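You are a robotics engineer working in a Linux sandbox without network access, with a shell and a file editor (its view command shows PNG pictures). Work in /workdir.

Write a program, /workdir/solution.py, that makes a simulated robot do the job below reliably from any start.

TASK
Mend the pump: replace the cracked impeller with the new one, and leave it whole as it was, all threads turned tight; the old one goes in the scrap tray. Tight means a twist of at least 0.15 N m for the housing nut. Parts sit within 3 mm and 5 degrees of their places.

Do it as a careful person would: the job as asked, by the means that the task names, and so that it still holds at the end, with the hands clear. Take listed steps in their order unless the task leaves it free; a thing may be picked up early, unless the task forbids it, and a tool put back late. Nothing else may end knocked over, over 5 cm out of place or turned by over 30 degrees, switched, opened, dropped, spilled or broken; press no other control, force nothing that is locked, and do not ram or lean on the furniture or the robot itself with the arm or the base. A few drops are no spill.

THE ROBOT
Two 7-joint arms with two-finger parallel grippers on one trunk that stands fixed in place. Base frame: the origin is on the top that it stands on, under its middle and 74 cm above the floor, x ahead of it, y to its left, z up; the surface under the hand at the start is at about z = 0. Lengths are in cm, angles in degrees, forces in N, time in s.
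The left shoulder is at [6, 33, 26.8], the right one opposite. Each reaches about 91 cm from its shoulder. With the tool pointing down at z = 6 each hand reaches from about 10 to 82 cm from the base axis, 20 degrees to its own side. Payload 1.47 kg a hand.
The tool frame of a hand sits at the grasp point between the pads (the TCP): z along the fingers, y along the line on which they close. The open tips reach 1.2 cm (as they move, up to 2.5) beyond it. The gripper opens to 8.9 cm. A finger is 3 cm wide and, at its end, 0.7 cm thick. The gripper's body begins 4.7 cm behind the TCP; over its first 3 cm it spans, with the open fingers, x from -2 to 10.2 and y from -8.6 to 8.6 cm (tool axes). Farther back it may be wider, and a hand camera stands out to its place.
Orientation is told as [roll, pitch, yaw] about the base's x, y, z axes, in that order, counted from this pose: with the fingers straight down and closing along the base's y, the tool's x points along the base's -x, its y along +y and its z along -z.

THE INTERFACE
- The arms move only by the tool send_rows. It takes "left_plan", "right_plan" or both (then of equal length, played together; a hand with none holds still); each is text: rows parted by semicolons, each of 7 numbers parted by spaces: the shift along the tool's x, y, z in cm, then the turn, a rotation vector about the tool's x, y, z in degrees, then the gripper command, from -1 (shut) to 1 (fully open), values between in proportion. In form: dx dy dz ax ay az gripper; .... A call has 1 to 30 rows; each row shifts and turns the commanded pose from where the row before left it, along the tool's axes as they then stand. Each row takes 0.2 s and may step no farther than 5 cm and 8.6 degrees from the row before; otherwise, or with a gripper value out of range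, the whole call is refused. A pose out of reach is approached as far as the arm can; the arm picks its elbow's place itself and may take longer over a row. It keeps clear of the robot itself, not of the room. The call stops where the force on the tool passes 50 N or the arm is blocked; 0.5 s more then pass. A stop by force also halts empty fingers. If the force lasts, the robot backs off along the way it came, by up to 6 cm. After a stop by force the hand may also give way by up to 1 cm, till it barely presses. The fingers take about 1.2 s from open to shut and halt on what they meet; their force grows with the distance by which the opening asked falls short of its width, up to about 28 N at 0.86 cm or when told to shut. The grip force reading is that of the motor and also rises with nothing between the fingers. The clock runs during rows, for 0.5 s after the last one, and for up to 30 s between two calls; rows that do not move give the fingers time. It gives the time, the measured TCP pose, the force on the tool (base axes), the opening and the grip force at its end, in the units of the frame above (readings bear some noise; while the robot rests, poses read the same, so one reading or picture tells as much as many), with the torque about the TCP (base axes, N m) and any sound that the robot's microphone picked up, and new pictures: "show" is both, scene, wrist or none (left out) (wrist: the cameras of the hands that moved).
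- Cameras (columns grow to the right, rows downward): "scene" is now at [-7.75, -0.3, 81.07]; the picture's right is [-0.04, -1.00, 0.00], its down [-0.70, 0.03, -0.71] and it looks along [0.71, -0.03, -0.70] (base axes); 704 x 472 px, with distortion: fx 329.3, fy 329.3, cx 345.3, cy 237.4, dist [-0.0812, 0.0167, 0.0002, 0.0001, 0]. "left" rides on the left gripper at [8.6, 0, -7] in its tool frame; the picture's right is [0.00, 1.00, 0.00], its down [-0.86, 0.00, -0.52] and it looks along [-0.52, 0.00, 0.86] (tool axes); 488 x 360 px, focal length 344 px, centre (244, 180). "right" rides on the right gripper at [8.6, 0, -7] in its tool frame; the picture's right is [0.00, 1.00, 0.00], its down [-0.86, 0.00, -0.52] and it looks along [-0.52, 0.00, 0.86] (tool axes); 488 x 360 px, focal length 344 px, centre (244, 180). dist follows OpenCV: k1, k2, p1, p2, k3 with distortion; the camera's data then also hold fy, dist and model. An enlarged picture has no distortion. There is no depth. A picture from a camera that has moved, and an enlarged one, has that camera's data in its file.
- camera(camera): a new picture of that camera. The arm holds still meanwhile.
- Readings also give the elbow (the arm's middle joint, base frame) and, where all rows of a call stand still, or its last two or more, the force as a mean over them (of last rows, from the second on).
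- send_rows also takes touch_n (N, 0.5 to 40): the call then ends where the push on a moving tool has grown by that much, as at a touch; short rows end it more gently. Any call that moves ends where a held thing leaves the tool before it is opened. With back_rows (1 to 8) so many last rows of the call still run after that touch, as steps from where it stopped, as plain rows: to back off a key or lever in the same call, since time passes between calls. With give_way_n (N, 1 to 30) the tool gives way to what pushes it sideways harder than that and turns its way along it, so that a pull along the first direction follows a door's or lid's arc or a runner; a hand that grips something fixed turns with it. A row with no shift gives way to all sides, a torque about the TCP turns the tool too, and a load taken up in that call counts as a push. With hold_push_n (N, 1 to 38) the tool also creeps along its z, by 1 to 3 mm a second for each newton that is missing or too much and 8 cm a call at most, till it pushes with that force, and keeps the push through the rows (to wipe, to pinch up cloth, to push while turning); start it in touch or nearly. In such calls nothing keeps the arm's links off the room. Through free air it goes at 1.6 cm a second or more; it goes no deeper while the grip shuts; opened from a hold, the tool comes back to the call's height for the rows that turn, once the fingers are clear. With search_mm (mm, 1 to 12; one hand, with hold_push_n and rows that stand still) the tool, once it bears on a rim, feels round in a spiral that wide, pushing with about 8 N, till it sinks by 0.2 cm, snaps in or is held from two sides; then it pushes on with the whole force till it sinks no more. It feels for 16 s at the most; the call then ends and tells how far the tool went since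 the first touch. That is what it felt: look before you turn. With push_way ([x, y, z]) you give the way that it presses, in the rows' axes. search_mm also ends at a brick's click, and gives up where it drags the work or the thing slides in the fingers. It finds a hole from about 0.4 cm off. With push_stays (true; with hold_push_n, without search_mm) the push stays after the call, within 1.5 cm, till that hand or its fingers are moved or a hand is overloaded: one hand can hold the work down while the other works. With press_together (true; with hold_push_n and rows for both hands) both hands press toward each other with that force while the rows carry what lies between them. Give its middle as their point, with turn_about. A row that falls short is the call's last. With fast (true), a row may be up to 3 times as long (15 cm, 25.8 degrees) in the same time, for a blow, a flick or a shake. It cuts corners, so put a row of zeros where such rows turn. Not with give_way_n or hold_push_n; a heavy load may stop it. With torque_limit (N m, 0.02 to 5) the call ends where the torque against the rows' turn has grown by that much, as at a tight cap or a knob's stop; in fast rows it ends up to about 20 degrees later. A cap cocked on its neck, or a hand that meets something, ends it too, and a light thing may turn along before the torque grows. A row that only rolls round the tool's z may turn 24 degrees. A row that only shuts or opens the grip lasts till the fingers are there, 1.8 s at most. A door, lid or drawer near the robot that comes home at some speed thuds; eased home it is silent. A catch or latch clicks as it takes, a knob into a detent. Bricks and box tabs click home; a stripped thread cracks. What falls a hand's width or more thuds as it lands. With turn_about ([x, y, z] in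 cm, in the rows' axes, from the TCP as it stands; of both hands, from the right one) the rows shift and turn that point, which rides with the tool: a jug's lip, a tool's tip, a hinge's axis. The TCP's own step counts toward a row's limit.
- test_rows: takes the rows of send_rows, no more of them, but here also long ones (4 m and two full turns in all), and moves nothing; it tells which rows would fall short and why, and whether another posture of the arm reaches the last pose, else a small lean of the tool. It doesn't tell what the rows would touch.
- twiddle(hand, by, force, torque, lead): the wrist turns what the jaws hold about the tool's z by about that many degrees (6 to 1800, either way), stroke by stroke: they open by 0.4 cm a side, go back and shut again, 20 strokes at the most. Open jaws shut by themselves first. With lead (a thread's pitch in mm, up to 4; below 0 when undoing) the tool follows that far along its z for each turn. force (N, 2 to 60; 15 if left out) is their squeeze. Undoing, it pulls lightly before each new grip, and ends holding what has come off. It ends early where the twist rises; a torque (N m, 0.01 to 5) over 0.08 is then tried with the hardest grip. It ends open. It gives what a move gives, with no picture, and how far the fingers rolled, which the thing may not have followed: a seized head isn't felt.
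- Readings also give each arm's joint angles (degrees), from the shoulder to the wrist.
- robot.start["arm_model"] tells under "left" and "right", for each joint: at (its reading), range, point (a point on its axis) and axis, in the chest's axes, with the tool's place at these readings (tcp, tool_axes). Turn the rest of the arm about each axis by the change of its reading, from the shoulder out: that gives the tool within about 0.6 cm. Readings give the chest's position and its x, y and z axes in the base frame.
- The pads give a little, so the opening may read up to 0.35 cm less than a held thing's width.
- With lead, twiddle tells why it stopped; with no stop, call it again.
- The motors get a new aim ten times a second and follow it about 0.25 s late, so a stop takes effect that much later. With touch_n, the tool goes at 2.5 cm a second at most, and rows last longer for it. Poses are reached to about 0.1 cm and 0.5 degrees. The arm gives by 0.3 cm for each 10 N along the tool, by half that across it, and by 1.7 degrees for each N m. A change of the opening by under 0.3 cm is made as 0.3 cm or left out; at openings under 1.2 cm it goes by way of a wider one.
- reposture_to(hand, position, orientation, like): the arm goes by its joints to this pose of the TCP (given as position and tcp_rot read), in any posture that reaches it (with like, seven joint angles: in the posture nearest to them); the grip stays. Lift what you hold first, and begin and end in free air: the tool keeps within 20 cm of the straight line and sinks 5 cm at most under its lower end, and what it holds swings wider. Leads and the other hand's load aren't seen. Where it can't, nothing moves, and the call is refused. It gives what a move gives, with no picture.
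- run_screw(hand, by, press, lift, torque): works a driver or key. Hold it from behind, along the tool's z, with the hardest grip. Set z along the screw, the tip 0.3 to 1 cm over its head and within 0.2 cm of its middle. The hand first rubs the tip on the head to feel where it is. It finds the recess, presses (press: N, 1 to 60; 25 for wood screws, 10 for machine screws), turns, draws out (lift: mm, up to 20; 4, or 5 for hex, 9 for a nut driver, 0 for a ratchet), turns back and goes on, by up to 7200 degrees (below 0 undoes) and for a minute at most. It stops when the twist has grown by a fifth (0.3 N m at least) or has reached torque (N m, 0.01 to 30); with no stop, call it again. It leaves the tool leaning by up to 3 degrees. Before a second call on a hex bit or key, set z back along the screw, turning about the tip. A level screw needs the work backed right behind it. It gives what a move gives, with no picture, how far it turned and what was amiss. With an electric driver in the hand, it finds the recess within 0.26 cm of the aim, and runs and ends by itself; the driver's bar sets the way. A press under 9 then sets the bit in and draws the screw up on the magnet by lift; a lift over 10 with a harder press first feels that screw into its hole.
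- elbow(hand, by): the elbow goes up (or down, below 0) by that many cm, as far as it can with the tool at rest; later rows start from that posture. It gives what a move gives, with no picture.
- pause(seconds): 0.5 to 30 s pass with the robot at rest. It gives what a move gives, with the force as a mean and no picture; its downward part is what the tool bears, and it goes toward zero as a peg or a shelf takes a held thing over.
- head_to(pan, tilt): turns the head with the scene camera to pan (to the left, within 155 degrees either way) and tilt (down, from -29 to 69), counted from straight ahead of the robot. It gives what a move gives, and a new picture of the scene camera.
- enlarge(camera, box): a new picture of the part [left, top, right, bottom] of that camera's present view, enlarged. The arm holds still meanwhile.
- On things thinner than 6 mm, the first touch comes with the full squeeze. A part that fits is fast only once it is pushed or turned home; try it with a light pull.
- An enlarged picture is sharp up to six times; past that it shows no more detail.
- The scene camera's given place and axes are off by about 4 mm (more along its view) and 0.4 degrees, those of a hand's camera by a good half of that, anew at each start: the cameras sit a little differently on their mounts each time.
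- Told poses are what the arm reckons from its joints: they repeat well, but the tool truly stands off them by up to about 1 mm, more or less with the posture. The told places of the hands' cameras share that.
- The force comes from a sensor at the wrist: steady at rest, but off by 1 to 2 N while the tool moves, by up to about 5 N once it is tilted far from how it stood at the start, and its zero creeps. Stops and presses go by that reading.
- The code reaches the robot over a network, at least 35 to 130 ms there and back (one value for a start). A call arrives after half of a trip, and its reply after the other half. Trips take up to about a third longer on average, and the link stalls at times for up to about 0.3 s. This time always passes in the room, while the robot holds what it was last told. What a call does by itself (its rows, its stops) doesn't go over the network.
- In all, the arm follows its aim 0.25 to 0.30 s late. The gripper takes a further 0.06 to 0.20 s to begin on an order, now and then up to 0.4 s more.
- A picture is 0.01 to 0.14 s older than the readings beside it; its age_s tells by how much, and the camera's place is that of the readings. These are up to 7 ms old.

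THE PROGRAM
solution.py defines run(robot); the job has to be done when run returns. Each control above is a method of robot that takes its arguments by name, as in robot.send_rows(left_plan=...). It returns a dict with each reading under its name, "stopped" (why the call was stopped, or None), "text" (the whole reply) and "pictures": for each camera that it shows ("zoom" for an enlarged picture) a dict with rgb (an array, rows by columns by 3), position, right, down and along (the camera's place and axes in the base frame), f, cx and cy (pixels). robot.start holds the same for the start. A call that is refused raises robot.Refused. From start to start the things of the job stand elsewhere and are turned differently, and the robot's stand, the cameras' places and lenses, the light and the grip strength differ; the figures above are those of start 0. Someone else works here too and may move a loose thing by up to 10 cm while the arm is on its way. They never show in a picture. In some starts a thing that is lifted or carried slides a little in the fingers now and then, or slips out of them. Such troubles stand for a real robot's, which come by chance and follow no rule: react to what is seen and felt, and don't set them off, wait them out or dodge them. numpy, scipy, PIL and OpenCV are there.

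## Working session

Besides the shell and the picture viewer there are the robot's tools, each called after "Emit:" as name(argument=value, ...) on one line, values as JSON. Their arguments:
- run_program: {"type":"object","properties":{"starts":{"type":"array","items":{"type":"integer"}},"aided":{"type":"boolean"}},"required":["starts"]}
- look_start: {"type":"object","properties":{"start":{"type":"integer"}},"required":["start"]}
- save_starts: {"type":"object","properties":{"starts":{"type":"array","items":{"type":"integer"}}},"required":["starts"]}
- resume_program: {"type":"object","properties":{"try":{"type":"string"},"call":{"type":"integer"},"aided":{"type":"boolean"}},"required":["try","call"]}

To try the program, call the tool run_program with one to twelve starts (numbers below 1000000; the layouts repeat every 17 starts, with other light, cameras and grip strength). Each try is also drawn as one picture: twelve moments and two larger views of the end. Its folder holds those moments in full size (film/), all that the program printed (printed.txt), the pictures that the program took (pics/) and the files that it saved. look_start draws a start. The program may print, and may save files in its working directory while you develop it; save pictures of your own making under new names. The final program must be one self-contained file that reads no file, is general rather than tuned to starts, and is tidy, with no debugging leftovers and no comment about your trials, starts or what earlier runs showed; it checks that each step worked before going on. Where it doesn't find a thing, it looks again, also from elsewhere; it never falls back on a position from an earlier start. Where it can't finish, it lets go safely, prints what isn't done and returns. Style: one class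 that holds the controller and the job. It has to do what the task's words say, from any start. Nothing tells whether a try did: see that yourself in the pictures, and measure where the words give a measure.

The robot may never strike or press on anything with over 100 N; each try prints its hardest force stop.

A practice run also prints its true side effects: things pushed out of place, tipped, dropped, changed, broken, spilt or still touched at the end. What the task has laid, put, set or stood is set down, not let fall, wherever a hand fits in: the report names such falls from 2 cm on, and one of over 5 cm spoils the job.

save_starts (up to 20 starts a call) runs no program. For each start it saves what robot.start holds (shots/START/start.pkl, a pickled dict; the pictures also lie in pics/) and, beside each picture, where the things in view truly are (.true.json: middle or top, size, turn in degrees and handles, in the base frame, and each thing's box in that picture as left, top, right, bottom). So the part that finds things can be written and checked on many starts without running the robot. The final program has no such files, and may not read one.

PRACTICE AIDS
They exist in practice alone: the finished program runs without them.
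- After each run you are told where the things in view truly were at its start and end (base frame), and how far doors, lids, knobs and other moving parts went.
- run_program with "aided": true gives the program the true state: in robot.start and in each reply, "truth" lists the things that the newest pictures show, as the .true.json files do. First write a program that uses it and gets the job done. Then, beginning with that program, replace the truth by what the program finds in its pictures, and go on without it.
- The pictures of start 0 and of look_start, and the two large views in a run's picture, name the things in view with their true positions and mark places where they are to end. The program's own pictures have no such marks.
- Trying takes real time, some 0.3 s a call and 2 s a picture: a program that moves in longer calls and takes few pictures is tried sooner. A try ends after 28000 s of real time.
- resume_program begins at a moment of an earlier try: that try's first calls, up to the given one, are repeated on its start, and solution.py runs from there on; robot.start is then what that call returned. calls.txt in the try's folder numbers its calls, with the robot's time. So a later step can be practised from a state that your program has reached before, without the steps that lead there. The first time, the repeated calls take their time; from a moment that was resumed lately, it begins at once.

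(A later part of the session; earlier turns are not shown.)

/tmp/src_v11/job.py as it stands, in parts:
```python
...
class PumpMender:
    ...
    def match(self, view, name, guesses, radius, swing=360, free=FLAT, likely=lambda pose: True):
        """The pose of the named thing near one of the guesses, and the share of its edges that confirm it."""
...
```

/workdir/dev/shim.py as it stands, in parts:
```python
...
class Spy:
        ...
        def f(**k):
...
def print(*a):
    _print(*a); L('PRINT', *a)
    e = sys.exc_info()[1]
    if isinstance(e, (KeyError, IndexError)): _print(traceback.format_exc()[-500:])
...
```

```bash
cd /workdir && awk '/== step 5/,/== step 7/' runs/051_start318/log.txt | cut -c1-230 | grep -v '^> \(let_go\|choose\)' | sed -n 1,150p
```

```text
== step 5 put the old impeller in the scrap tray call 282 clock 459.9
    goal [  31.43   -5.47   10.15 -178.67    0.      0.  ] cost 0.0
> see_pump -178.671
   285 send 463.4 r [28.5, -5.5, 22.02] [0.3, 0.1, -178.5] F [0.5, -0.3, 0.2] Tz -0.01 w 6.41 j7 40.5   
    match 21 pump r 2 [31.49 -5.49  0.9   1.22  0.    0.  ] q 0.82 moved [ 0.07 -0.02  0.  ] 0.3s n 1
   288 send 464.8 r [31.51, -5.51, 19.92] [-0.2, -0.2, -179.0] F [0.6, 0.2, 0.2] Tz -0.01 w 6.41 j7 39.2   
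   289 send 467.6 r [31.47, -5.47, 15.07] [-0.3, -0.1, -178.9] F [0.4, -0.2, -0.1] Tz 0.0 w 6.41 j7 40.1  {'touch_n': 12} 
> see_fitted old impeller
    match 22 old impeller r 0.6 [31.23 -5.43  7.43  1.42 -0.31 -0.24] q 0.99 moved [-0.26  0.06 -0.07] 0.4s n 4
    -> see_fitted 0.2643259150845464
   292 send 469.6 r [31.51, -5.51, 13.45] [0.2, 0.0, -178.9] F [0.4, -0.1, 0.0] Tz 0.01 w 6.41 j7 41.2  {'touch_n': 12} 
   293 send 471.3 r [31.49, -5.49, 10.73] [0.2, -0.1, -178.8] F [0.7, 0.0, 0.2] Tz 0.01 w 6.41 j7 42.5  {'touch_n': 6} 
   294 send 472.3 r [31.52, -5.5, 10.44] [0.2, 0.0, -178.8] F [0.2, 0.0, 0.0] Tz 0.0 w 6.41 j7 42.7  {'touch_n': 6} 
   295 send 474.2 r [31.52, -5.34, 10.47] [-0.1, 0.1, -178.6] F [-0.8, 3.4, 1.5] Tz 0.04 w 4.96 j7 42.4   
> pull_off old impeller
   296 send 475.4 r [31.52, -5.35, 10.48] [-0.1, 0.1, -178.7] F [1.9, 4.0, -5.4] Tz 0.01 w 4.96 j7 42.5 foot 0.27  
   297 send 476.6 r [31.5, -5.38, 10.52] [0.0, 0.1, -178.8] F [4.8, 4.4, -11.7] Tz -0.03 w 4.96 j7 42.6 foot 0.31  
   298 send 477.7 r [31.47, -5.4, 10.72] [0.0, 0.0, -178.8] F [3.7, 2.8, -12.4] Tz -0.01 w 4.96 j7 42.5 foot 0.51  
   299 send 478.9 r [31.48, -5.37, 11.16] [0.1, -0.1, -178.8] F [-0.7, 0.2, -9.9] Tz 0.0 w 4.96 j7 42.3 foot 0.95  
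   300 send 480.1 r [31.53, -5.32, 11.53] [0.1, 0.0, -178.8] F [-1.4, -2.0, -10.3] Tz 0.0 w 4.96 j7 42.2 foot 1.32  
   301 send 481.3 r [31.54, -5.35, 11.89] [0.0, 0.0, -178.8] F [-2.7, -1.2, -8.7] Tz -0.01 w 4.96 j7 41.9 foot 1.68  
   302 send 482.6 r [31.6, -5.32, 12.53] [-0.1, 0.2, -178.8] F [0.4, -0.1, -0.3] Tz -0.01 w 4.96 j7 41.6 foot 2.32  
   303 send 483.8 r [31.62, -5.29, 12.84] [0.0, 0.1, -178.8] F [0.6, -0.4, -0.2] Tz -0.01 w 4.96 j7 41.5 foot 2.63  
> pick_up old impeller
> pick_up old impeller
> see_held
    match 23 old impeller r 0.8 [31.24 -5.37  9.82  0.95 -0.04 -0.72] q 0.97 moved [-0.35 -0.08 -0.32] 0.2s n 3
    grasp [  0.4    0.07  -3.03 179.67   0.    -0.  ]
> find tray
> inspect tray 3
    goal [  38.2    15.66   15.9  -120.      0.      0.  ] cost 0.0
   307 send 487.6 r [38.18, 15.7, 19.98] [-0.1, 0.1, -119.8] F [0.5, -0.6, -0.6] Tz -0.01 w 4.96 j7 4.9 foot 9.45  
   308 send 490.1 r [38.18, 15.64, 15.9] [-0.1, 0.0, -119.8] F [0.5, -0.1, -0.2] Tz -0.01 w 4.96 j7 5.8 foot 5.37 {'touch_n': 12} 
    match 24 tray r 3 [39.13 16.42  0.9   0.49  0.    0.  ] q 0.99 moved [0.93 0.77 0.  ] 0.4s n 1
> set_down
> see_held
    match 25 old impeller r 0.8 [38.01 15.33 12.91 59.89  0.33 -0.12] q 0.98 moved [-0.02  0.07  0.04] 0.2s n 3
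    grasp [  0.36   0.01  -2.99 179.66   0.     0.  ]
    goal [ 38.81  16.59   4.29 -29.66  -0.    -0.  ] cost 2.681
   313 send 494.4 r [38.82, 16.56, 19.96] [0.0, -0.1, -29.9] F [0.7, -0.3, -0.4] Tz -0.01 w 4.96 j7 -79.6 foot 9.47  
   314 send 499.3 r [38.78, 16.57, 9.78] [0.0, 0.0, -29.8] F [0.5, -0.3, -0.3] Tz -0.01 w 4.96 j7 -76.4 foot -0.71 {'touch_n': 12} 
   315 send 501.7 r [38.76, 16.57, 5.23] [0.0, 0.0, -29.7] F [0.7, -0.1, -0.3] Tz -0.01 w 4.96 j7 -74.8 foot -5.26 {'touch_n': 2.5} 
   316 send 504.9 r [38.86, 16.58, 4.35] [0.0, 0.0, -29.8] F [0.4, -0.1, 0.5] Tz -0.01 w 4.96 j7 -74.5 foot -6.14 {'touch_n': 2} ['stopped in row 13 (right hand): TOUCH']
   317 send 506.1 r [38.86, 16.58, 4.34] [0.0, 0.0, -29.8] F [0.5, -0.2, 0.0] Tz -0.01 w 6.36 j7 -74.5   
   318 send 507.2 r [38.75, 16.52, 8.82] [0.0, -0.1, -29.8] F [0.8, -0.3, 0.1] Tz -0.02 w 6.36 j7 -76.1   
> find tray
> inspect tray 3
    goal [ 39.13  16.42  15.9  -30.     0.     0.  ] cost 0.0
   321 send 511.9 r [39.07, 16.45, 15.91] [-0.1, -0.1, -29.8] F [0.5, -0.2, 0.0] Tz -0.01 w 8.85 j7 -78.9  {'touch_n': 12} 
    match 26 tray r 3 [39.17 16.47  0.9   0.48  0.    0.  ] q 0.78 moved [0.05 0.04 0.  ] 0.3s n 1
    match 27 old impeller r 2 [ 39.21  16.38   1.27 150.04  -0.07  -0.65] q 0.98 moved [ 0.09 -0.05 -0.03] 0.1s n 1
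== step 6 fit the new impeller call 323 clock 511.9
> put_on new impeller 2.5 2.25
> pick_up new impeller
> find new impeller
> inspect new impeller 3
    goal [ 26.03  10.95  15.9  -90.     0.     0.  ] cost 0.001
   326 send 515.5 r [26.03, 10.96, 19.95] [0.0, 0.1, -90.1] F [0.5, 0.5, 0.2] Tz -0.01 w 8.85 j7 -21.3   
   327 send 518.0 r [26.01, 10.9, 15.88] [-0.2, 0.1, -90.0] F [0.6, -0.1, 0.1] Tz 0.0 w 8.85 j7 -19.2  {'touch_n': 12} 
    match 28 new impeller r 3 [26.73 11.65  0.86  7.05 -0.51 -0.19] q 0.99 moved [ 0.7   0.71 -0.04] 0.1s n 1
    goal [ 26.72  11.68   3.51 -82.95  -0.51  -0.19] cost 0.101
   331 send 522.0 r [26.7, 11.74, 9.05] [0.2, -0.5, -82.9] F [0.6, -0.2, -0.1] Tz -0.01 w 5.96 j7 -19.1  {'touch_n': 12} 
    match 29 new impeller r 1 [26.67 11.65  0.92  7.1  -0.4  -0.12] q 1.00 moved [-0.06 -0.    0.06] 0.1s n 1
   334 send 523.8 r [26.63, 11.63, 7.54] [0.1, -0.5, -82.9] F [0.6, -0.1, -0.2] Tz 0.0 w 5.96 j7 -18.0  {'touch_n': 12} 
   335 send 525.8 r [26.72, 11.72, 3.86] [0.1, -0.5, -82.9] F [0.5, -0.3, 0.1] Tz -0.01 w 5.96 j7 -14.9  {'touch_n': 6} 
   336 send 526.6 r [26.72, 11.71, 3.51] [0.1, -0.5, -82.9] F [0.6, -0.1, 0.1] Tz -0.01 w 5.96 j7 -14.7  {'touch_n': 6} 
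   337 send 528.3 r [26.7, 11.72, 3.55] [0.1, -0.4, -82.9] F [0.6, -0.5, 0.4] Tz 0.0 w 4.96 j7 -14.7   
   338 send 529.5 r [26.7, 11.67, 6.53] [0.1, -0.5, -82.9] F [0.7, -0.2, -0.4] Tz -0.01 w 4.96 j7 -17.2 foot -3.60  
> see_held
    match 30 new impeller r 0.8 [26.74 11.6   3.92  6.96  0.1  -0.2 ] q 1.00 moved [0.03 0.   0.02] 0.2s n 3
    grasp [ 0.07  0.03 -2.61 89.81 -0.   -0.  ]
    goal [  31.49   -5.49   10.15 -178.78    0.      0.  ] cost 0.0
> see_pump -178.777
   342 send 534.6 r [28.49, -5.47, 22.04] [0.3, 0.0, -179.0] F [0.6, -0.3, -0.4] Tz 0.0 w 4.96 j7 35.7 foot 11.93  
    match 31 pump r 2 [31.48 -5.55  0.9   1.16  0.    0.  ] q 0.77 moved [-0.02 -0.07  0.  ] 0.3s n 1
> see_held
    match 32 new impeller r 0.8 [ 28.45  -5.53  19.4  -88.96  -0.46  -0.92] q 0.98 moved [ 0.03 -0.02 -0.04] 0.2s n 3
    grasp [ 0.06  0.04 -2.64 89.93 -0.   -0.  ]
   346 send 536.5 r [31.51, -5.44, 20.05] [-0.2, 0.0, -178.9] F [0.7, -0.3, -0.1] Tz -0.01 w 4.96 j7 34.7 foot 9.91  
   347 send 539.3 r [31.53, -5.49, 15.12] [-0.2, -0.1, -178.8] F [0.5, -0.2, -0.4] Tz -0.01 w 4.96 j7 36.1 foot 4.98 {'touch_n': 12} 
> see_held
    match 33 new impeller r 0.8 [ 31.5   -5.49  12.51 -88.97   0.33  -0.61] q 0.98 moved [0.03 0.03 0.02] 0.2s n 3
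    grasp [ 0.05  0.01 -2.62 89.81 -0.    0.  ]
   350 send 541.2 r [31.54, -5.53, 13.43] [-0.3, -0.1, -178.8] F [0.7, 0.0, -0.5] Tz 0.0 w 4.96 j7 36.9 foot 3.31 {'touch_n': 12} 
> see_held
    match 34 new impeller r 0.8 [ 31.48  -5.56  10.81 -88.88   0.16  -0.68] q 0.99 moved [ 0.   -0.03  0.  ] 0.2s n 3
    grasp [ 0.08  0.04 -2.63 89.82 -0.    0.  ]
   353 send 542.8 r [31.51, -5.5, 12.67] [0.2, 0.0, -178.8] F [0.8, -0.2, -0.6] Tz -0.01 w 4.96 j7 38.2 foot 2.54 {'touch_n': 12} 
   354 send 544.9 r [31.53, -5.51, 12.12] [0.2, 0.0, -178.8] F [1.1, -0.4, 0.2] Tz 0.0 w 4.96 j7 38.6 foot 1.99 {'touch_n': 4} ['stopped in row 8 (right hand): TOUCH']
   355 send 545.9 r [31.54, -5.5, 12.11] [0.2, 0.0, -178.7] F [-0.6, -1.9, 4.8] Tz 0.02 w 4.96 j7 38.6 foot 1.98  
   356 send 546.9 r [31.55, -5.49, 12.1] [0.1, -0.1, -178.6] F [-3.7, -2.6, 11.7] Tz 0.03 w 4.96 j7 38.3 foot 1.97  
   357 send 547.9 r [31.56, -5.49, 12.09] [0.1, -0.1, -178.6] F [-5.7, -4.7, 17.1] Tz 0.04 w 4.96 j7 38.3 foot 1.96  
   358 send 548.9 r [31.57, -5.48, 12.08] [0.1, 0.0, -178.7] F [-5.0, -5.6, 20.7] Tz 0.03 w 4.96 j7 38.5 foot 1.95  
   359 send 549.9 r [31.61, -5.44, 11.99] [-0.1, 0.5, -178.7] F [-3.9, -5.5, 23.1] Tz 0.01 w 4.96 j7 38.5 foot 1.86  
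   360 send 550.8 r [31.66, -5.43, 11.94] [-0.2, 0.8, -178.6] F [-2.8, -4.4, 27.6] Tz 0.02 w 4.96 j7 38.5 foot 1.81  
   361 send 551.8 r [31.78, -5.44, 11.8] [-0.5, 0.9, -178.6] F [-1.4, -2.4, 28.4] Tz 0.0 w 4.96 j7 38.4 foot 1.67  
   362 send 552.8 r [31.73, -5.37, 11.2] [-0.5, 1.1, -178.6] F [1.7, 3.0, 18.4] Tz -0.02 w 4.96 j7 39.1 foot 1.07  
   363 send 553.8 r [31.73, -5.36, 11.2] [-0.3, 1.0, -178.6] F [-0.5, -1.2, 26.5] Tz 0.01 w 4.96 j7 39.3 foot 1.07  
   364 send 554.8 r [31.74, -5.36, 11.19] [-0.4, 1.1, -178.5] F [-2.6, -1.2, 31.0] Tz 0.0 w 4.96 j7 39.2 foot 1.06  
   365 send 555.8 r [31.75, -5.36, 11.18] [-0.3, 1.2, -178.5] F [-4.6, -2.9, 35.9] Tz 0.0 w 4.96 j7 39.5 foot 1.05  
   366 send 556.8 r [31.77, -5.34, 11.03] [-0.2, 1.5, -178.6] F [-3.7, -3.9, 38.1] Tz 0.03 w 4.96 j7 40.0 foot 0.90  
   367 send 558.9 r [31.9, -5.33, 11.08] [-0.2, 1.9, -178.2] F [0.8, -0.6, -0.1] Tz -0.01 w 4.96 j7 39.9 foot 0.95  
   368 send 560.1 r [31.79, -5.34, 10.94] [-0.2, 1.9, -178.1] F [0.8, -0.1, -0.1] Tz -0.01 w 6.36 j7 40.0   
   369 send 561.3 r [31.64, -5.3, 15.53] [-0.1, 2.0, -178.2] F [1.0, -0.1, -0.4] Tz -0.01 w 6.36 j7 36.8   
> press_home new impeller
   371 send 562.6 r [31.55, -5.52, 14.63] [0.1, 0.4, -178.2] F [0.6, 0.0, -0.3] Tz 0.0 w 6.36 j7 36.5  {'touch_n': 12} 
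   372 send 564.4 r [31.55, -5.53, 14.63] [0.1, 0.5, -178.2] F [0.6, -0.6, -0.1] Tz 0.0 w 0.39 j7 36.6   
   373 send 565.6 r [31.55, -5.5, 14.63] [0.1, 0.4, -178.2] F [0.5, -0.2, 0.3] Tz 0.0 w 0.39 j7 36.6  {'touch_n': 4} ['stopped in row 3 (right hand): TOUCH']
   374 send 566.6 r [31.55, -5.49, 14.62] [0.1, 0.4, -178.2] F [-1.1, -1.2, 4.4] Tz 0.01 w 0.39 j7 36.6   
   375 send 567.6 r [31.54, -5.45, 14.6] [0.0, 0.6, -178.1] F [-1.9, -1.1, 10.0] Tz 0.02 w 0.39 j7 36.5   
   376 send 568.6 r [31.54, -5.38, 14.59] [0.0, 0.6, -178.1] F [-3.6, -1.9, 14.2] Tz 0.03 w 0.39 j7 36.6   
   377 send 569.6 r [31.55, -5.34, 14.58] [-0.1, 0.7, -178.1] F [-2.9, -1.4, 17.6] Tz 0.04 w 0.39 j7 36.6   
   378 send 570.5 r [31.57, -5.31, 14.6] [-0.2, 0.8, -178.1] F [-6.0, -2.6, 24.4] Tz 0.01 w 0.39 j7 36.6   
   379 send 571.5 r [31.58, -5.3, 14.59] [-0.2, 0.9, -178.1] F [-5.0, -3.5, 27.9] Tz 0.02 w 0.39 j7 36.6   
   380 send 572.5 r [31.58, -5.28, 14.59] [-0.3, 1.0, -178.1] F [-4.7, -4.4, 31.3] Tz 0.03 w 0.39 j7 36.7   
   381 send 573.5 r [31.59, -5.28, 14.59] [-0.5, 1.3, -178.1] F [-3.4, -4.0, 35.4] Tz 0.02 w 0.39 j7 36.6   
   382 send 574.5 r [31.61, -5.26, 14.58] [-0.6, 1.4, -178.1] F [-5.5, -3.9, 39.7] Tz 0.01 w 0.39 j7 36.5   
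   383 send 576.1 r [31.41, -5.57, 14.77] [0.1, -0.1, -178.7] F [0.8, -0.1, -0.6] Tz 0.0 w 0.39 j7 36.7   
> check_seated new impeller
    goal [  31.48   -5.55   10.15 -118.84    0.      0.  ] cost 0.0
> see_pump -118.843
   386 send 579.5 r [29.96, -8.18, 22.08] [-0.1, -0.3, -118.9] F [0.7, -0.4, 0.1] Tz -0.01 w 8.88 j7 -24.0   
    match 35 pump r 2 [31.44 -5.47  0.9   1.21  0.    0.  ] q 0.86 moved [-0.04  0.08  0.  ] 0.2s n 1
   389 send 580.8 r [31.46, -5.44, 20.04] [-0.1, -0.1, -119.0] F [0.9, -0.2, -0.3] Tz -0.01 w 8.88 j7 -20.8   
   390 send 583.8 r [31.42, -5.44, 14.69] [-0.1, 0.0, -118.9] F [0.7, -0.1, 0.3] Tz 0.01 w 8.88 j7 -19.8  {'touch_n': 12} 
> see_fitted new impeller
    match 36 new impeller r 0.6 [31.35 -5.9   8.96 -5.94  0.48 -1.56] q 0.39 moved [-0.09 -0.43  1.46] 1.2s n 4
    -> see_fitted None
    goal [  31.44   -5.47   10.15 -178.79    0.      0.  ] cost 0.0
> see_pump -178.788
   394 send 588.1 r [28.44, -5.63, 22.07] [-0.1, 0.2, -178.9] F [0.5, -0.2, -0.1] Tz 0.0 w 8.88 j7 36.1   
    match 37 pump r 2 [31.54 -5.51  0.9   1.11  0.    0.  ] q 0.77 moved [ 0.1  -0.03  0.  ] 0.2s n 1
   397 send 589.4 r [31.53, -5.46, 20.01] [-0.2, -0.2, -178.7] F [0.7, -0.2, 0.2] Tz -0.01 w 8.88 j7 35.4   
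   398 send 592.4 r [31.5, -5.49, 14.65] [-0.2, -0.1, -178.6] F [0.9, -0.1, 0.1] Tz 0.0 w 8.88 j7 36.9  {'touch_n': 12} 
> see_fitted new impeller
    match 38 new impeller r 0.6 [31.86 -6.05  7.78  9.45 -0.28  8.39] q 0.47 moved [ 0.33 -0.54  0.28] 0.9s n 4
    -> see_fitted None
    goal [31.54 -5.51 10.15  1.11  0.    0.  ] cost 0.036
> see_pump 1.106
   402 send 599.5 r [34.53, -5.48, 21.96] [0.0, 0.2, 1.0] F [0.6, -0.3, -0.1] Tz -0.01 w 6.41 j7 -139.2   
    match 39 pump r 2 [31.41 -5.49  0.9   1.5   0.    0.  ] q 0.75 moved [-0.13  0.02  0.  ] 0.2s n 1
   405 send 600.8 r [31.46, -5.43, 19.98] [0.1, -0.4, 0.7] F [1.0, -0.2, 0.0] Tz 0.0 w 6.41 j7 -136.4   
   406 send 603.6 r [31.4, -5.46, 15.08] [0.1, -0.2, 0.9] F [0.9, -0.3, 0.2] Tz 0.0 w 6.41 j7 -136.1  {'touch_n': 12} 
> see_fitted new impeller
    match 40 new impeller r 0.6 [31.36 -5.01  8.2  10.82  4.31 -0.87] q 0.47 moved [-0.05  0.48  0.7 ] 0.8s n 4
    -> see_fitted None
   409 send 606.2 r [31.45, -5.49, 13.14] [0.1, -0.2, 0.9] F [1.4, -0.3, 0.3] Tz 0.0 w 6.41 j7 -135.9  {'touch_n': 12} 
   410 send 607.8 r [31.34, -5.5, 10.43] [-0.2, 0.2, 1.2] F [1.0, -0.4, -0.1] Tz -0.01 w 6.41 j7 -135.4  {'touch_n': 6} 
   411 send 608.8 r [31.35, -5.48, 10.11] [-0.2, 0.2, 1.2] F [0.9, -0.3, -0.2] Tz -0.01 w 6.41 j7 -135.3  {'touch_n': 6} 
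   412 send 610.9 r [31.44, -5.61, 10.18] [-0.4, 0.2, 1.5] F [1.5, -2.6, 0.8] Tz -0.01 w 5.32 j7 -135.5   
```

```bash
cd /workdir && cat dev/mkres.py; ls dev; ls runs/051_start318; grep -n "search" -r /tmp/src_v*/job.py | head -20; grep -l "search_mm" runs/*/log.txt | head -20
```

```text
import sys, re, subprocess
# usage: mkres.py RUN "part name" [which slip] [last step]: builds a program that goes on from just after that slip
run, name = 'runs/' + sys.argv[1], sys.argv[2]; which = int(sys.argv[3]) if len(sys.argv) > 3 else 0
for l in open(run + '/log.txt'):
    if l.startswith('== step'): step = int(l.split()[2])
    m = re.match(r'\s+(\d+) send \S+ ([lr]) ', l)
    if m: call, hand = int(m[1]), {'l': 'left', 'r': 'right'}[m[2]]
    if l.startswith('PRINT') and name + ' slipped' in l:
        if not which: break
        which -= 1
last = int(sys.argv[4]) if len(sys.argv) > 4 else step
open('/tmp/x.py', 'w').write('''
def DRIVE(m):
    m.hand = %r; name = %r
    for h, side in SIDE.items():
        m.aim[h] = m.measured(h, middle_yaw(h, np.array(m.state[h + '_position'])) + side * m.state[h + '_joint angles'][6])
    m.opening[m.hand] = 0; m.fitted.discard(name); m.held = None
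    pump, at = m.lying['pump'], m.pose
    m.lying[name] = pose_at(at, pump[2] + NUT_SEAT if apart(at, pump) < 5.5 else m.ground_at(at))
    L('DROP'); first = []
    for k in range(%d, %d):
        L('== step', k); _save(m, k)
        task, step, *args = m.steps()[k]
        def later(*a):
            if not first: first.append(1); raise LookupError('resumed')
            step(*a)
        if not m.attempt(task, later, *args): print('GAVE UP', k); break
''' % (hand, name, step, last + 1))
subprocess.run(['python3', 'dev/build.py', '--ck', '%s/ck%02d.pkl' % (run, step), '--extra', '/tmp/x.py'])
print('resume at call', call)
build.py
common.py
ctl.py
drop.py
e1.py
e2.py
e3.py
e4.py
e5.py
e6.py
e7.py
ed.py
ev.py
lib.py
mkdrop.py
mkres.py
mont.py
rec.py
shim.py
t1.py
t2.py
t3.py
t4.py
tw.py
vis.py
x1.py
x2.py
x3.py
x4.py
xh.py
calls.txt
ck00.pkl
ck01.pkl
ck02.pkl
ck03.pkl
ck04.pkl
ck05.pkl
ck06.pkl
ck07.pkl
ck08.pkl
ck09.pkl
ck10.pkl
ck11.pkl
ck12.pkl
ck13.pkl
film
film.png
fits.pkl
log.txt
pics
printed.txt
solution.py
/tmp/src_v10/job.py:785:                self.send([self.pose] * 10, hold_push_n=5, search_mm=3)
/tmp/src_v11/job.py:794:                self.send([self.pose] * 10, hold_push_n=5, search_mm=3)
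/tmp/src_v2/job.py:655:                self.send([self.pose] * 10, hold_push_n=5, search_mm=3)
/tmp/src_v3/job.py:687:                self.send([self.pose] * 10, hold_push_n=5, search_mm=3)
/tmp/src_v4/job.py:704:                self.send([self.pose] * 10, hold_push_n=5, search_mm=3)
/tmp/src_v5/job.py:726:                self.send([self.pose] * 10, hold_push_n=5, search_mm=3)
/tmp/src_v6/job.py:735:                self.send([self.pose] * 10, hold_push_n=5, search_mm=3)
/tmp/src_v7/job.py:738:                self.send([self.pose] * 10, hold_push_n=5, search_mm=3)
/tmp/src_v8/job.py:783:                self.send([self.pose] * 10, hold_push_n=5, search_mm=3)
/tmp/src_v9/job.py:784:                self.send([self.pose] * 10, hold_push_n=5, search_mm=3)
runs/021_start0/log.txt
runs/022_start0/log.txt
runs/025_start0/log.txt
runs/026_start101/log.txt
runs/026_start102/log.txt
runs/026_start103/log.txt
runs/026_start104/log.txt
runs/026_start105/log.txt
runs/026_start106/log.txt
runs/026_start107/log.txt
runs/026_start111/log.txt
runs/026_start112/log.txt
runs/031_start105/log.txt
runs/031_start108/log.txt
runs/031_start135/log.txt
runs/031_start136/log.txt
runs/031_start137/log.txt
runs/031_start138/log.txt
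runs/031_start139/log.txt
runs/031_start140/log.txt
```

```bash
cd /workdir && grep -h -A1 "search_mm" runs/*/log.txt | cut -c1-330 | head -40
```

```text
   31 send 642.9 r [59.94, -5.6, 14.25] [-0.2, 0.2, -149.8] F [1.0, -0.2, 0.9] Tz -0.02 w 2.13 j7 -11.4 foot 0.51 {'hold_push_n': 5, 'search_mm': 3} ['the right tool went since the first touch: [-0.18, -0.14, -0.64]', 'stopped in row 10 (right hand): it sank and bears again, or is held from two sides; the commanded pose is now t
clock: 642.9
--
   30 send 746.2 r [59.9, -5.64, 14.19] [0.0, 0.6, -151.0] F [-1.7, -1.2, 8.4] Tz 0.01 w 2.13 j7 -9.2 foot 0.50 {'hold_push_n': 5, 'search_mm': 3} ['the right tool went since the first touch: [-0.1, -0.06, -0.03]']
> run_down first nut
--
   245 send 1036.1 r [55.85, 1.28, 14.27] [-0.1, 0.5, -150.0] F [0.0, -0.1, 1.1] Tz 0.02 w 2.29 j7 -1.3 foot 0.57 {'hold_push_n': 5, 'search_mm': 3} ['the right tool went since the first touch: [-0.01, -0.01, 0.0]', 'stopped in row 10 (right hand): it sank and bears again, or is held from two sides; the commanded pose is now the
> roll_range
--
   405 send 540.4 l [26.17, -14.99, 13.49] [0.3, 0.0, 119.8] F [0.3, -1.6, -0.7] Tz -0.01 w 2.16 j7 15.7 foot -0.04 {'hold_push_n': 5, 'search_mm': 3} ['the left tool went since the first touch: [0.03, 0.11, -0.02]', 'stopped in row 10 (left hand): it sank and bears again, or is held from two sides; the commanded pose is now the
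> let_go 4.4
--
   464 send 664.0 r [59.98, -5.55, 14.34] [0.1, 0.2, -150.1] F [0.5, -0.5, 0.3] Tz 0.02 w 2.27 j7 -7.3 foot 0.50 {'hold_push_n': 5, 'search_mm': 3} ['the right tool went since the first touch: [-0.1, -0.11, -0.55]', 'stopped in row 10 (right hand): it sank and bears again, or is held from two sides; the commanded pose is now the
> roll_range
--
   577 send 845.1 r [64.22, 1.57, 14.3] [0.2, 1.0, -149.4] F [-3.0, -0.8, 4.7] Tz 0.04 w 2.12 j7 -2.8 foot 0.47 {'hold_push_n': 5, 'search_mm': 3} ['the right tool went since the first touch: [-0.04, -0.02, -0.03]']
> roll_range
--
   677 send 992.6 r [56.14, 1.46, 14.21] [0.1, 0.1, -150.4] F [-0.4, -0.6, 0.5] Tz 0.03 w 2.12 j7 2.8 foot 0.49 {'hold_push_n': 5, 'search_mm': 3} ['the right tool went since the first touch: [-0.1, -0.13, -0.54]', 'stopped in row 10 (right hand): it sank and bears again, or is held from two sides; the commanded pose is now the 
> roll_range
--
   467 send 638.7 r [59.95, -5.65, 14.23] [0.0, 1.1, -149.8] F [-1.7, -2.2, 6.6] Tz -0.01 w 2.13 j7 -3.8 foot 0.48 {'hold_push_n': 5, 'search_mm': 3} ['the right tool went since the first touch: [-0.05, -0.07, -0.06]']
> roll_range
--
   683 send 938.4 r [56.07, 1.42, 14.3] [-0.2, 0.6, -151.0] F [0.7, 0.5, 0.5] Tz 0.01 w 2.17 j7 7.2 foot 0.54 {'hold_push_n': 5, 'search_mm': 3} ['the right tool went since the first touch: [-0.02, -0.02, 0.0]', 'stopped in row 10 (right hand): it sank and bears again, or is held from two sides; the commanded pose is now the mea
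> roll_range
--
   519 send 716.0 r [23.88, 3.85, 14.22] [0.1, 0.2, -121.6] F [-0.3, 1.1, 0.5] Tz -0.01 w 2.24 j7 1.5 foot 0.56 {'hold_push_n': 5, 'search_mm': 3} ['the right tool went since the first touch: [-0.08, -0.07, -0.47]', 'stopped in row 10 (right hand): it sank and bears again, or is held from two sides; the commanded pose is now the
> roll_range
--
   624 send 867.7 r [23.94, -4.06, 14.36] [0.0, -0.1, -120.7] F [0.0, 0.7, 0.2] Tz 0.02 w 2.12 j7 -9.2 foot 0.51 {'hold_push_n': 5, 'search_mm': 3} ['the right tool went since the first touch: [-0.07, -0.1, -0.46]', 'stopped in row 10 (right hand): it sank and bears again, or is held from two sides; the commanded pose is now the
> roll_range
--
   442 send 578.8 l [26.12, -20.06, 13.79] [0.9, -2.5, 117.9] F [0.2, -0.5, -0.5] Tz 0.0 w 2.11 j7 16.6 foot -0.01 {'hold_push_n': 5, 'search_mm': 3} ['the left tool went since the first touch: [-0.09, 0.16, -1.72]', 'stopped in row 10 (left hand): it sank and bears again, or is held from two sides; the commanded pose is now the
> let_go 4.4
--
   495 send 687.7 r [59.95, -5.69, 14.29] [0.0, -0.5, -149.2] F [-0.6, -0.1, 0.2] Tz 0.0 w 2.12 j7 -27.9 foot 0.55 {'hold_push_n': 5, 'search_mm': 3} ['the right tool went since the first touch: [-0.07, -0.05, -0.48]', 'stopped in row 10 (right hand): it sank and bears again, or is held from two sides; the commanded pose is now 
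> roll_range
--
   425 send 640.3 l [31.14, -0.05, 13.52] [0.1, -0.2, 120.0] F [-0.5, 0.6, -2.2] Tz -0.01 w 2.15 j7 -8.3 foot 0.03 {'hold_push_n': 5, 'search_mm': 3} ['the left tool went since the first touch: [-0.05, 0.09, -1.66]', 'stopped in row 10 (left hand): it sank and bears again, or is held from two sides; the commanded pose is now the
```

```bash
cd /workdir && for d in runs/039_* runs/051_*; do echo -n "$(basename $d) "; grep -h "search_mm" $d/log.txt | sed -E 's/.* ([lr]) \[[^]]*\] \[[^,]*, [^,]*, ([^]]*)\].*first touch: (\[[^]]*\]).*/\1 yaw \2 \3;/' | tr '\n' ' '; echo; done
python3 - <<'E'
import re,glob,numpy as np
for d in sorted(glob.glob('runs/039_*')+glob.glob('runs/051_*')):
    t=open(d+'/log.txt').read()
    if '== step 7' not in t: continue
    s=t[t.index('== step 6'):t.index('== step 7')]
    L=s.split('\n'); i=[k for k,l in enumerate(L) if "'touch_n': 4" in l][0]
    out=[]
    for l in L[i:i+14]:
        m=re.search(r'F \[(.*?)\].*foot (\S+)',l)
        if m: f=np.array(m[1].split(','),float); out.append('%s/%.0f/%.0f'%(m[2],f[2],np.hypot(*f[:2])))
    print(d[5:],' '.join(out))
E
```

```text
039_start300 r yaw -154.1 [0.02, 0.02, -0.01]; 
039_start301 r yaw -139.8 [-0.06, -0.07, -0.47]; 
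039_start302 l yaw 120.5 [-0.09, 0.1, -0.47]; l yaw 119.9 [-0.06, 0.04, -0.44]; 
039_start303 l yaw 120.6 [-0.03, 0.08, -0.46]; l yaw 120.7 [-0.05, 0.11, -0.5]; 
039_start304 r yaw -148.8 [-0.05, -0.04, -0.46]; r yaw -148.8 [-0.07, -0.08, -0.5]; 
039_start305 
039_start306 r yaw -150.2 [-0.03, -0.02, -0.01]; r yaw -149.7 [-0.04, -0.05, -0.48]; r yaw -150.0 [-0.06, -0.02, -0.47]; 
039_start307 r yaw -150.3 [-0.08, 0.0, -0.47]; 
039_start308 r yaw -80.8 [-0.02, -0.09, -0.48]; r yaw 179.5 [-0.08, -0.02, -0.47]; r yaw -119.7 [-0.01, 0.02, -0.01]; 
039_start309 l yaw 119.7 [-0.07, 0.08, -0.48]; l yaw 120.7 [-0.02, 0.08, -0.46]; l yaw 140.0 [-0.04, 0.09, -0.5]; 
039_start310 r yaw -149.5 [-0.08, -0.09, -0.49]; 
039_start311 
051_start312 l yaw 119.5 [-0.05, 0.06, -0.01]; 
051_start313 r yaw -179.8 [0.02, 0.02, 0.0]; r yaw -120.7 [0.0, 0.0, 0.0]; 
051_start314 r yaw -150.6 [-0.12, -0.02, -0.52]; 
051_start315 r yaw -120.8 [0.02, -0.1, -0.04]; r yaw 160.1 [-0.05, -0.04, -0.04]; 
051_start316 l yaw 24.4 [0.15, -0.03, -2.18]; l yaw 115.7 [-0.06, 0.0, 0.0]; l yaw 120.1 [-0.04, 0.06, -0.49]; 
051_start317 r yaw 150.0 [-0.01, 0.12, -0.11]; r yaw -149.5 [-0.09, -0.08, -0.55]; r yaw -149.5 [-0.05, -0.07, -0.47]; 
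051_start318 r yaw -138.9 [-0.27, -0.08, -0.58]; r yaw -157.0 [-0.37, -0.03, -0.6]; r yaw -135.8 [-0.31, -0.1, -0.59]; 
051_start319 l yaw 120.7 [0.01, -0.01, 0.0]; 
051_start320 l yaw 120.5 [-0.03, 0.07, 0.0]; l yaw 60.5 [-0.01, 0.06, -0.46]; 
051_start321 r yaw -149.3 [-0.08, -0.09, -0.5]; r yaw -149.8 [-0.02, -0.05, -0.48]; r yaw -150.9 [-0.03, 0.06, -0.02]; 
051_start322 l yaw 118.1 [0.0, 0.04, -0.45]; l yaw 120.0 [0.02, 0.0, -0.01]; 
051_start323 r yaw -150.0 [-0.11, -0.06, -0.53]; 
039_start300 1.86/-1/1 1.85/1/3 1.81/5/3 1.71/8/3 1.58/9/3 1.51/12/4 1.48/14/3 1.29/16/4 1.02/16/3 0.83/16/2 0.61/16/1 0.31/16/0 0.13/16/1 0.13/-1/3
039_start301 1.93/0/1 1.92/5/3 1.90/9/5 1.64/8/3 1.57/11/4 1.47/15/5 1.34/16/4 1.29/19/6 1.05/19/3 0.82/19/3 0.61/19/2 0.41/19/2 0.17/19/1 0.03/23/3
039_start302 1.81/0/0 1.78/4/4 1.72/6/1 1.57/9/3 1.47/12/3 1.32/13/5 1.29/14/3 1.04/16/4 0.77/15/2 0.55/15/2 0.31/16/1 0.08/15/1 0.08/1/2
039_start303 1.86/-1/1 1.84/3/2 1.74/5/2 1.67/8/4 1.58/11/5 1.47/12/4 1.39/16/4 1.27/16/3 1.09/18/4 0.90/17/3 0.64/19/4 0.44/17/1 0.18/18/2 0.03/19/1
039_start304 1.82/1/1 1.81/3/2 1.68/4/1 1.66/7/3 1.57/10/5 1.42/11/2 1.37/12/3 1.19/13/3 1.14/15/3 0.91/15/3 0.70/15/1 0.42/15/1 0.20/14/1 0.04/16/2
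039_start305 1.89/0/1 1.88/4/3 1.76/6/3 1.65/8/3 1.57/11/4 1.39/12/3 1.35/16/5 1.17/16/4 0.98/15/1 0.77/16/1 0.53/16/1 0.27/16/1 0.06/17/1 0.07/-3/3
039_start306 1.80/-0/1 1.79/3/3 1.76/6/3 1.68/8/2 1.63/10/4 1.50/11/3 1.32/13/3 1.29/15/4 1.08/16/2 0.88/16/2 0.64/16/0 0.39/16/1 0.18/16/0 0.00/16/0
039_start307 1.82/1/1 1.81/4/2 1.79/6/3 1.67/9/2 1.61/11/2 1.50/13/1 1.43/15/2 1.33/17/3 1.24/19/4 1.09/20/3 0.87/20/3 0.67/20/1 0.42/20/1 0.19/20/1
039_start308 1.79/1/0 1.74/5/2 1.62/9/4 1.50/11/4 1.35/12/3 1.22/14/4 1.01/14/3 0.78/14/2 0.54/14/2 0.29/14/1 0.08/14/1 0.08/-1/2
039_start309 1.81/0/1 1.80/4/2 1.73/7/3 1.68/10/4 1.58/12/3 1.50/14/5 1.40/16/3 1.34/20/5 1.15/20/4 0.91/20/2 0.77/20/1 0.45/20/2 0.24/20/1 0.06/20/1
039_start310 1.90/1/1 1.88/4/2 1.86/7/4 1.70/8/2 1.58/10/3 1.49/13/3 1.39/14/2 1.31/16/3 1.22/19/5 0.95/18/3 0.69/18/3 0.34/18/2 0.25/18/1 0.04/19/1
039_start311 1.76/1/0 1.74/4/2 1.64/8/4 1.46/9/3 1.34/10/3 1.17/12/3 0.87/12/3 0.61/12/3 0.46/12/2 0.25/12/2 0.04/13/1 0.05/-3/2
051_start312 1.72/1/1 1.69/4/1 1.65/6/2 1.56/8/2 1.42/10/3 1.25/11/2 1.05/12/3 0.83/12/2 0.56/12/1 0.40/12/1 0.15/12/1 0.15/1/1
051_start313 1.84/-1/1 1.84/3/2 1.72/8/4 1.62/9/2 1.50/13/4 1.39/15/4 1.28/17/4 0.98/18/3 0.83/17/1 0.56/17/1 0.33/17/1 0.09/17/1 0.10/-6/3
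051_start314 1.95/0/0 1.94/3/2 1.92/6/4 1.91/8/4 1.91/13/7 1.89/15/5 1.84/18/7 1.28/10/0 1.28/15/3 1.20/17/4 1.15/20/6 0.89/19/3 0.60/17/0 0.42/17/1
051_start315 1.81/1/0 1.80/6/3 1.68/8/4 1.58/11/3 1.44/14/5 1.31/16/4 1.23/19/5 1.02/19/4 0.78/18/3 0.51/18/1 0.27/18/1 0.03/19/2 0.05/-3/4
051_start316 1.79/1/0 1.73/4/2 1.69/5/2 1.55/7/3 1.42/9/3 1.27/10/3 1.13/11/3 0.88/11/3 0.70/11/2 0.46/11/1 0.21/11/1 -0.01/12/0 -0.00/-2/2
051_start317 1.88/-0/2 1.87/3/2 1.85/6/3 1.66/7/4 1.61/9/4 1.54/10/3 1.38/11/3 1.24/12/2 1.19/16/4 0.87/14/2 0.68/14/2 0.41/13/0 0.15/14/0 0.15/-1/2
051_start318 1.99/0/1 1.98/5/2 1.97/12/5 1.96/17/7 1.95/21/8 1.86/23/7 1.81/28/5 1.67/28/3 1.07/18/3 1.07/26/1 1.06/31/3 1.05/36/5 0.90/38/5 0.95/-0/1
051_start319 1.82/0/0 1.79/4/2 1.69/7/4 1.54/8/3 1.40/10/4 1.26/13/3 0.98/12/3 0.75/12/3 0.46/12/1 0.33/12/1 0.06/12/1 0.04/1/0
051_start320 1.74/0/1 1.73/4/1 1.67/8/3 1.56/9/2 1.41/11/2 1.29/13/4 1.08/13/2 0.85/13/2 0.68/13/1 0.43/13/1 0.19/13/1 0.05/15/2 0.06/-2/3
051_start321 1.85/0/1 1.84/3/2 1.76/6/2 1.71/8/3 1.64/10/3 1.60/13/5 1.48/14/3 1.38/18/5 1.32/19/4 1.29/21/4 0.98/21/4 0.77/20/2 0.49/20/2 0.35/20/1
051_start322 1.86/0/0 1.84/4/2 1.66/6/3 1.58/9/3 1.46/12/5 1.32/12/2 1.22/14/3 1.09/17/4 0.77/14/1 0.62/14/2 0.34/14/1 0.11/14/1 0.12/-2/2
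051_start323 1.86/0/0 1.85/4/3 1.84/7/4 1.73/9/3 1.69/11/4 1.58/13/3 1.43/14/2 1.36/16/2 1.31/20/4 1.15/20/2 0.92/20/1 0.67/20/2 0.46/20/0 0.23/20/2
```

```bash
cd /workdir && cat > /tmp/o.py <<'E'
import re,glob,numpy as np
np.set_printoptions(precision=2,suppress=True,linewidth=200,sign=' ',floatmode='fixed')
for d in sorted(glob.glob('runs/039_*')+glob.glob('runs/051_*')):
    L=open(d+'/log.txt').read().split('\n'); out=[]; step=0; yaw=0; seen=set()
    for i,l in enumerate(L):
        if l.startswith('== step'): step=int(l.split()[2])
        m=re.match(r'\s+\d+ send \S+ [lr] \[.*?\] \[(.*?)\]',l)
        if m: yaw=float(m[1].split(',')[2])
        if l.startswith('> see_fitted') and step<=5 and step not in seen:
            for l2 in L[i+1:i+4]:
                m=re.search(r'match.*q (\S+) moved \[(.*?)\]',l2)
                if m: out.append('s%d y%4.0f %s'%(step,yaw,np.array(m[2].split(),float))); seen.add(step); break
        m=re.search(r'first touch: \[(.*?)\]',l)
        if m and float(m[1].split(',')[2])<-.3: out.append('S%d y%4.0f %s'%(step,yaw,np.array(m[1].split(','),float)[:2]))
    print(d[14:],' '.join(out))
E
python3 /tmp/o.py
```

```text
300 s1 y-150 [-0.05 -0.06 -0.17] s2 y-150 [ 0.14 -0.00  0.09] s3 y-150 [-0.10 -0.09 -0.22] s4 y-150 [ 0.02 -0.01 -0.04] s5 y -90 [ 0.02 -0.09 -0.05]
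301 s1 y-140 [ 0.19  0.14  0.21] s2 y-120 [ 0.09  0.24  0.20] s3 y-139 [-0.01  0.03 -0.01] s4 y-140 [-0.01  0.00  0.01] s5 y-180 [-0.06  0.02 -0.00] S8 y-140 [-0.06 -0.07]
302 s1 y 120 [ 0.07 -0.02 -0.03] s2 y 120 [-0.00  0.03 -0.11] s3 y 120 [ 0.15 -0.21  0.21] s4 y 120 [-0.05  0.02 -0.03] s5 y-180 [-0.07 -0.04 -0.01] S8 y 120 [-0.09  0.10] S10 y 120 [-0.06  0.04]
303 s1 y 120 [ 0.12 -0.12  0.10] s2 y 120 [ 0.01  0.01 -0.10] s3 y 120 [ 0.13 -0.22  0.24] s4 y 120 [-0.00  0.08 -0.07] s5 y-180 [-0.09 -0.03 -0.06] S9 y 121 [-0.03  0.08] S10 y 121 [-0.05  0.11]
304 s1 y-149 [-0.03 -0.07 -0.04] s2 y-149 [ 0.18  0.06  0.24] s3 y-149 [-0.01  0.06 -0.06] s4 y-149 [ 0.05  0.00  0.07] s5 y -89 [ 0.01 -0.07 -0.02] S8 y-149 [-0.05 -0.04] S9 y-149 [-0.07 -0.08]
305 s1 y 120 [ 0.11 -0.17  0.13] s2 y 120 [-0.02 -0.06 -0.04] s3 y 120 [ 0.13 -0.22  0.18] s4 y 120 [-0.02  0.01 -0.03] s5 y-180 [-0.03  0.05 -0.02]
306 s1 y-150 [-0.02 -0.06 -0.06] s2 y-150 [ 0.20  0.12  0.26] s3 y-150 [ 0.01  0.04 -0.09] s4 y-150 [ 0.05  0.02  0.06] s5 y -90 [ 0.05 -0.10 -0.04] S9 y-150 [-0.04 -0.05] S10 y-150 [-0.06 -0.02]
307 s1 y-150 [ 0.03 -0.04 -0.09] s2 y-150 [ 0.23  0.15  0.26] s3 y-150 [-0.02  0.03 -0.08] s4 y-150 [ 0.04  0.04  0.05] s5 y -90 [ 0.01 -0.10 -0.03] S8 y-150 [-0.08  0.00]
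308 s1 y-120 [ 0.13  0.15  0.18] s2 y-120 [ 0.13  0.25  0.31] s3 y-120 [-0.03  0.05  0.03] s4 y-120 [-0.04 -0.01 -0.03] s5 y 180 [-0.08 -0.01 -0.05] S8 y -81 [-0.02 -0.09] S9 y 180 [-0.08 -0.02]
309 s1 y 120 [ 0.07 -0.08 -0.01] s2 y 120 [-0.01 -0.02 -0.05] s3 y 140 [-0.01 -0.01 -0.14] s4 y 120 [-0.01  0.01 -0.04] s5 y-180 [-0.08 -0.03 -0.03] S8 y 120 [-0.07  0.08] S9 y 121 [-0.02  0.08] S10 y 140 [-0.04  0.09]
310 s1 y-150 [ 0.03  0.00 -0.08] s2 y-150 [ 0.23  0.12  0.22] s3 y-150 [-0.06 -0.02 -0.17] s4 y-150 [ 0.03 -0.01 -0.01] s5 y -90 [-0.00 -0.09 -0.01] S8 y-150 [-0.08 -0.09]
311 s1 y 140 [ 0.19 -0.16  0.18] s2 y 120 [ 0.02  0.04 -0.10] s3 y 120 [ 0.08 -0.13  0.14] s4 y 120 [-0.04  0.03 -0.01] s5 y 180 [-0.06 -0.01 -0.01]
312 s1 y 120 [ 0.12 -0.14  0.10] s2 y 120 [-0.02  0.04 -0.12] s3 y 160 [ 0.15 -0.09  0.15] s4 y 120 [ 0.01  0.03 -0.05] s5 y 180 [-0.10 -0.02 -0.03]
313 s1 y-140 [ 0.15  0.17  0.18] s2 y-120 [ 0.10  0.20  0.24] s3 y-120 [-0.01 -0.02 -0.09] s4 y-120 [ 0.02  0.05  0.03] s5 y 180 [-0.05  0.02  0.03]
314 s1 y-150 [-0.04 -0.08 -0.08] s2 y-150 [ 0.17  0.04  0.13] s3 y-150 [-0.12 -0.00 -0.16] s4 y-150 [ 0.04  0.04  0.01] s5 y -90 [-0.01 -0.07 -0.01] S9 y-151 [-0.12 -0.02]
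315 s1 y-140 [ 0.19  0.12  0.20] s2 y-120 [ 0.10  0.18  0.17] s3 y-140 [ 0.02  0.03 -0.04] s4 y-140 [ 0.01  0.01  0.04] s5 y 180 [-0.10  0.00 -0.01]
316 s1 y 120 [ 0.14 -0.11  0.10] s2 y 120 [-0.05  0.05 -0.16] s3 y 120 [ 0.20 -0.25  0.29] s4 y 120 [-0.04  0.01 -0.06] s5 y 180 [-0.09 -0.02 -0.01] S7 y  24 [ 0.15 -0.03] S10 y 120 [-0.04  0.06]
317 s1 y-150 [-0.01 -0.10 -0.09] s2 y-150 [ 0.26  0.07  0.31] s3 y-150 [-0.06 -0.02 -0.12] s4 y-150 [ 0.04 -0.00  0.03] s5 y -90 [-0.02 -0.11 -0.06] S8 y-150 [-0.09 -0.08] S10 y-150 [-0.05 -0.07]
318 s1 y-140 [ 0.08  0.18  0.20] s2 y-120 [ 0.12  0.25  0.25] s3 y-140 [-0.09  0.03 -0.06] s4 y-140 [-0.06  0.07  0.01] s5 y-179 [-0.26  0.06 -0.07] S8 y-139 [-0.27 -0.08] S9 y-157 [-0.37 -0.03] S10 y-136 [-0.31 -0.10]
319 s1 y 120 [ 0.09 -0.10  0.10] s2 y 120 [-0.02  0.02 -0.14] s3 y 120 [ 0.10 -0.24  0.28] s4 y 120 [-0.05  0.02 -0.03] s5 y-180 [-0.05  0.01 -0.00]
320 s1 y 120 [ 0.15 -0.09  0.03] s2 y 120 [ 0.01  0.09 -0.15] s3 y 120 [ 0.13 -0.18  0.20] s4 y 121 [-0.02  0.06 -0.05] s5 y-180 [-0.03  0.01 -0.03] S9 y  60 [-0.01  0.06]
321 s1 y-150 [-0.01 -0.09 -0.05] s2 y-150 [ 0.19  0.03  0.16] s3 y-150 [-0.06 -0.02 -0.11] s4 y-150 [ 0.02 -0.02  0.02] s5 y -90 [ 0.04 -0.05  0.01] S8 y-149 [-0.08 -0.09] S9 y-150 [-0.02 -0.05]
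322 s1 y 120 [ 0.11 -0.21  0.19] s2 y 120 [ 0.01 -0.02 -0.07] s3 y 120 [ 0.04 -0.20  0.15] s4 y 120 [ 0.01  0.02 -0.04] s5 y 180 [-0.07  0.01 -0.01] S8 y 118 [ 0.00  0.04]
323 s1 y-150 [-0.03 -0.08 -0.08] s2 y-150 [ 0.22  0.08  0.25] s3 y-150 [-0.01 -0.02 -0.10] s4 y-150 [ 0.08  0.04  0.04] s5 y -90 [ 0.03 -0.10 -0.05] S8 y-150 [-0.11 -0.06]
```

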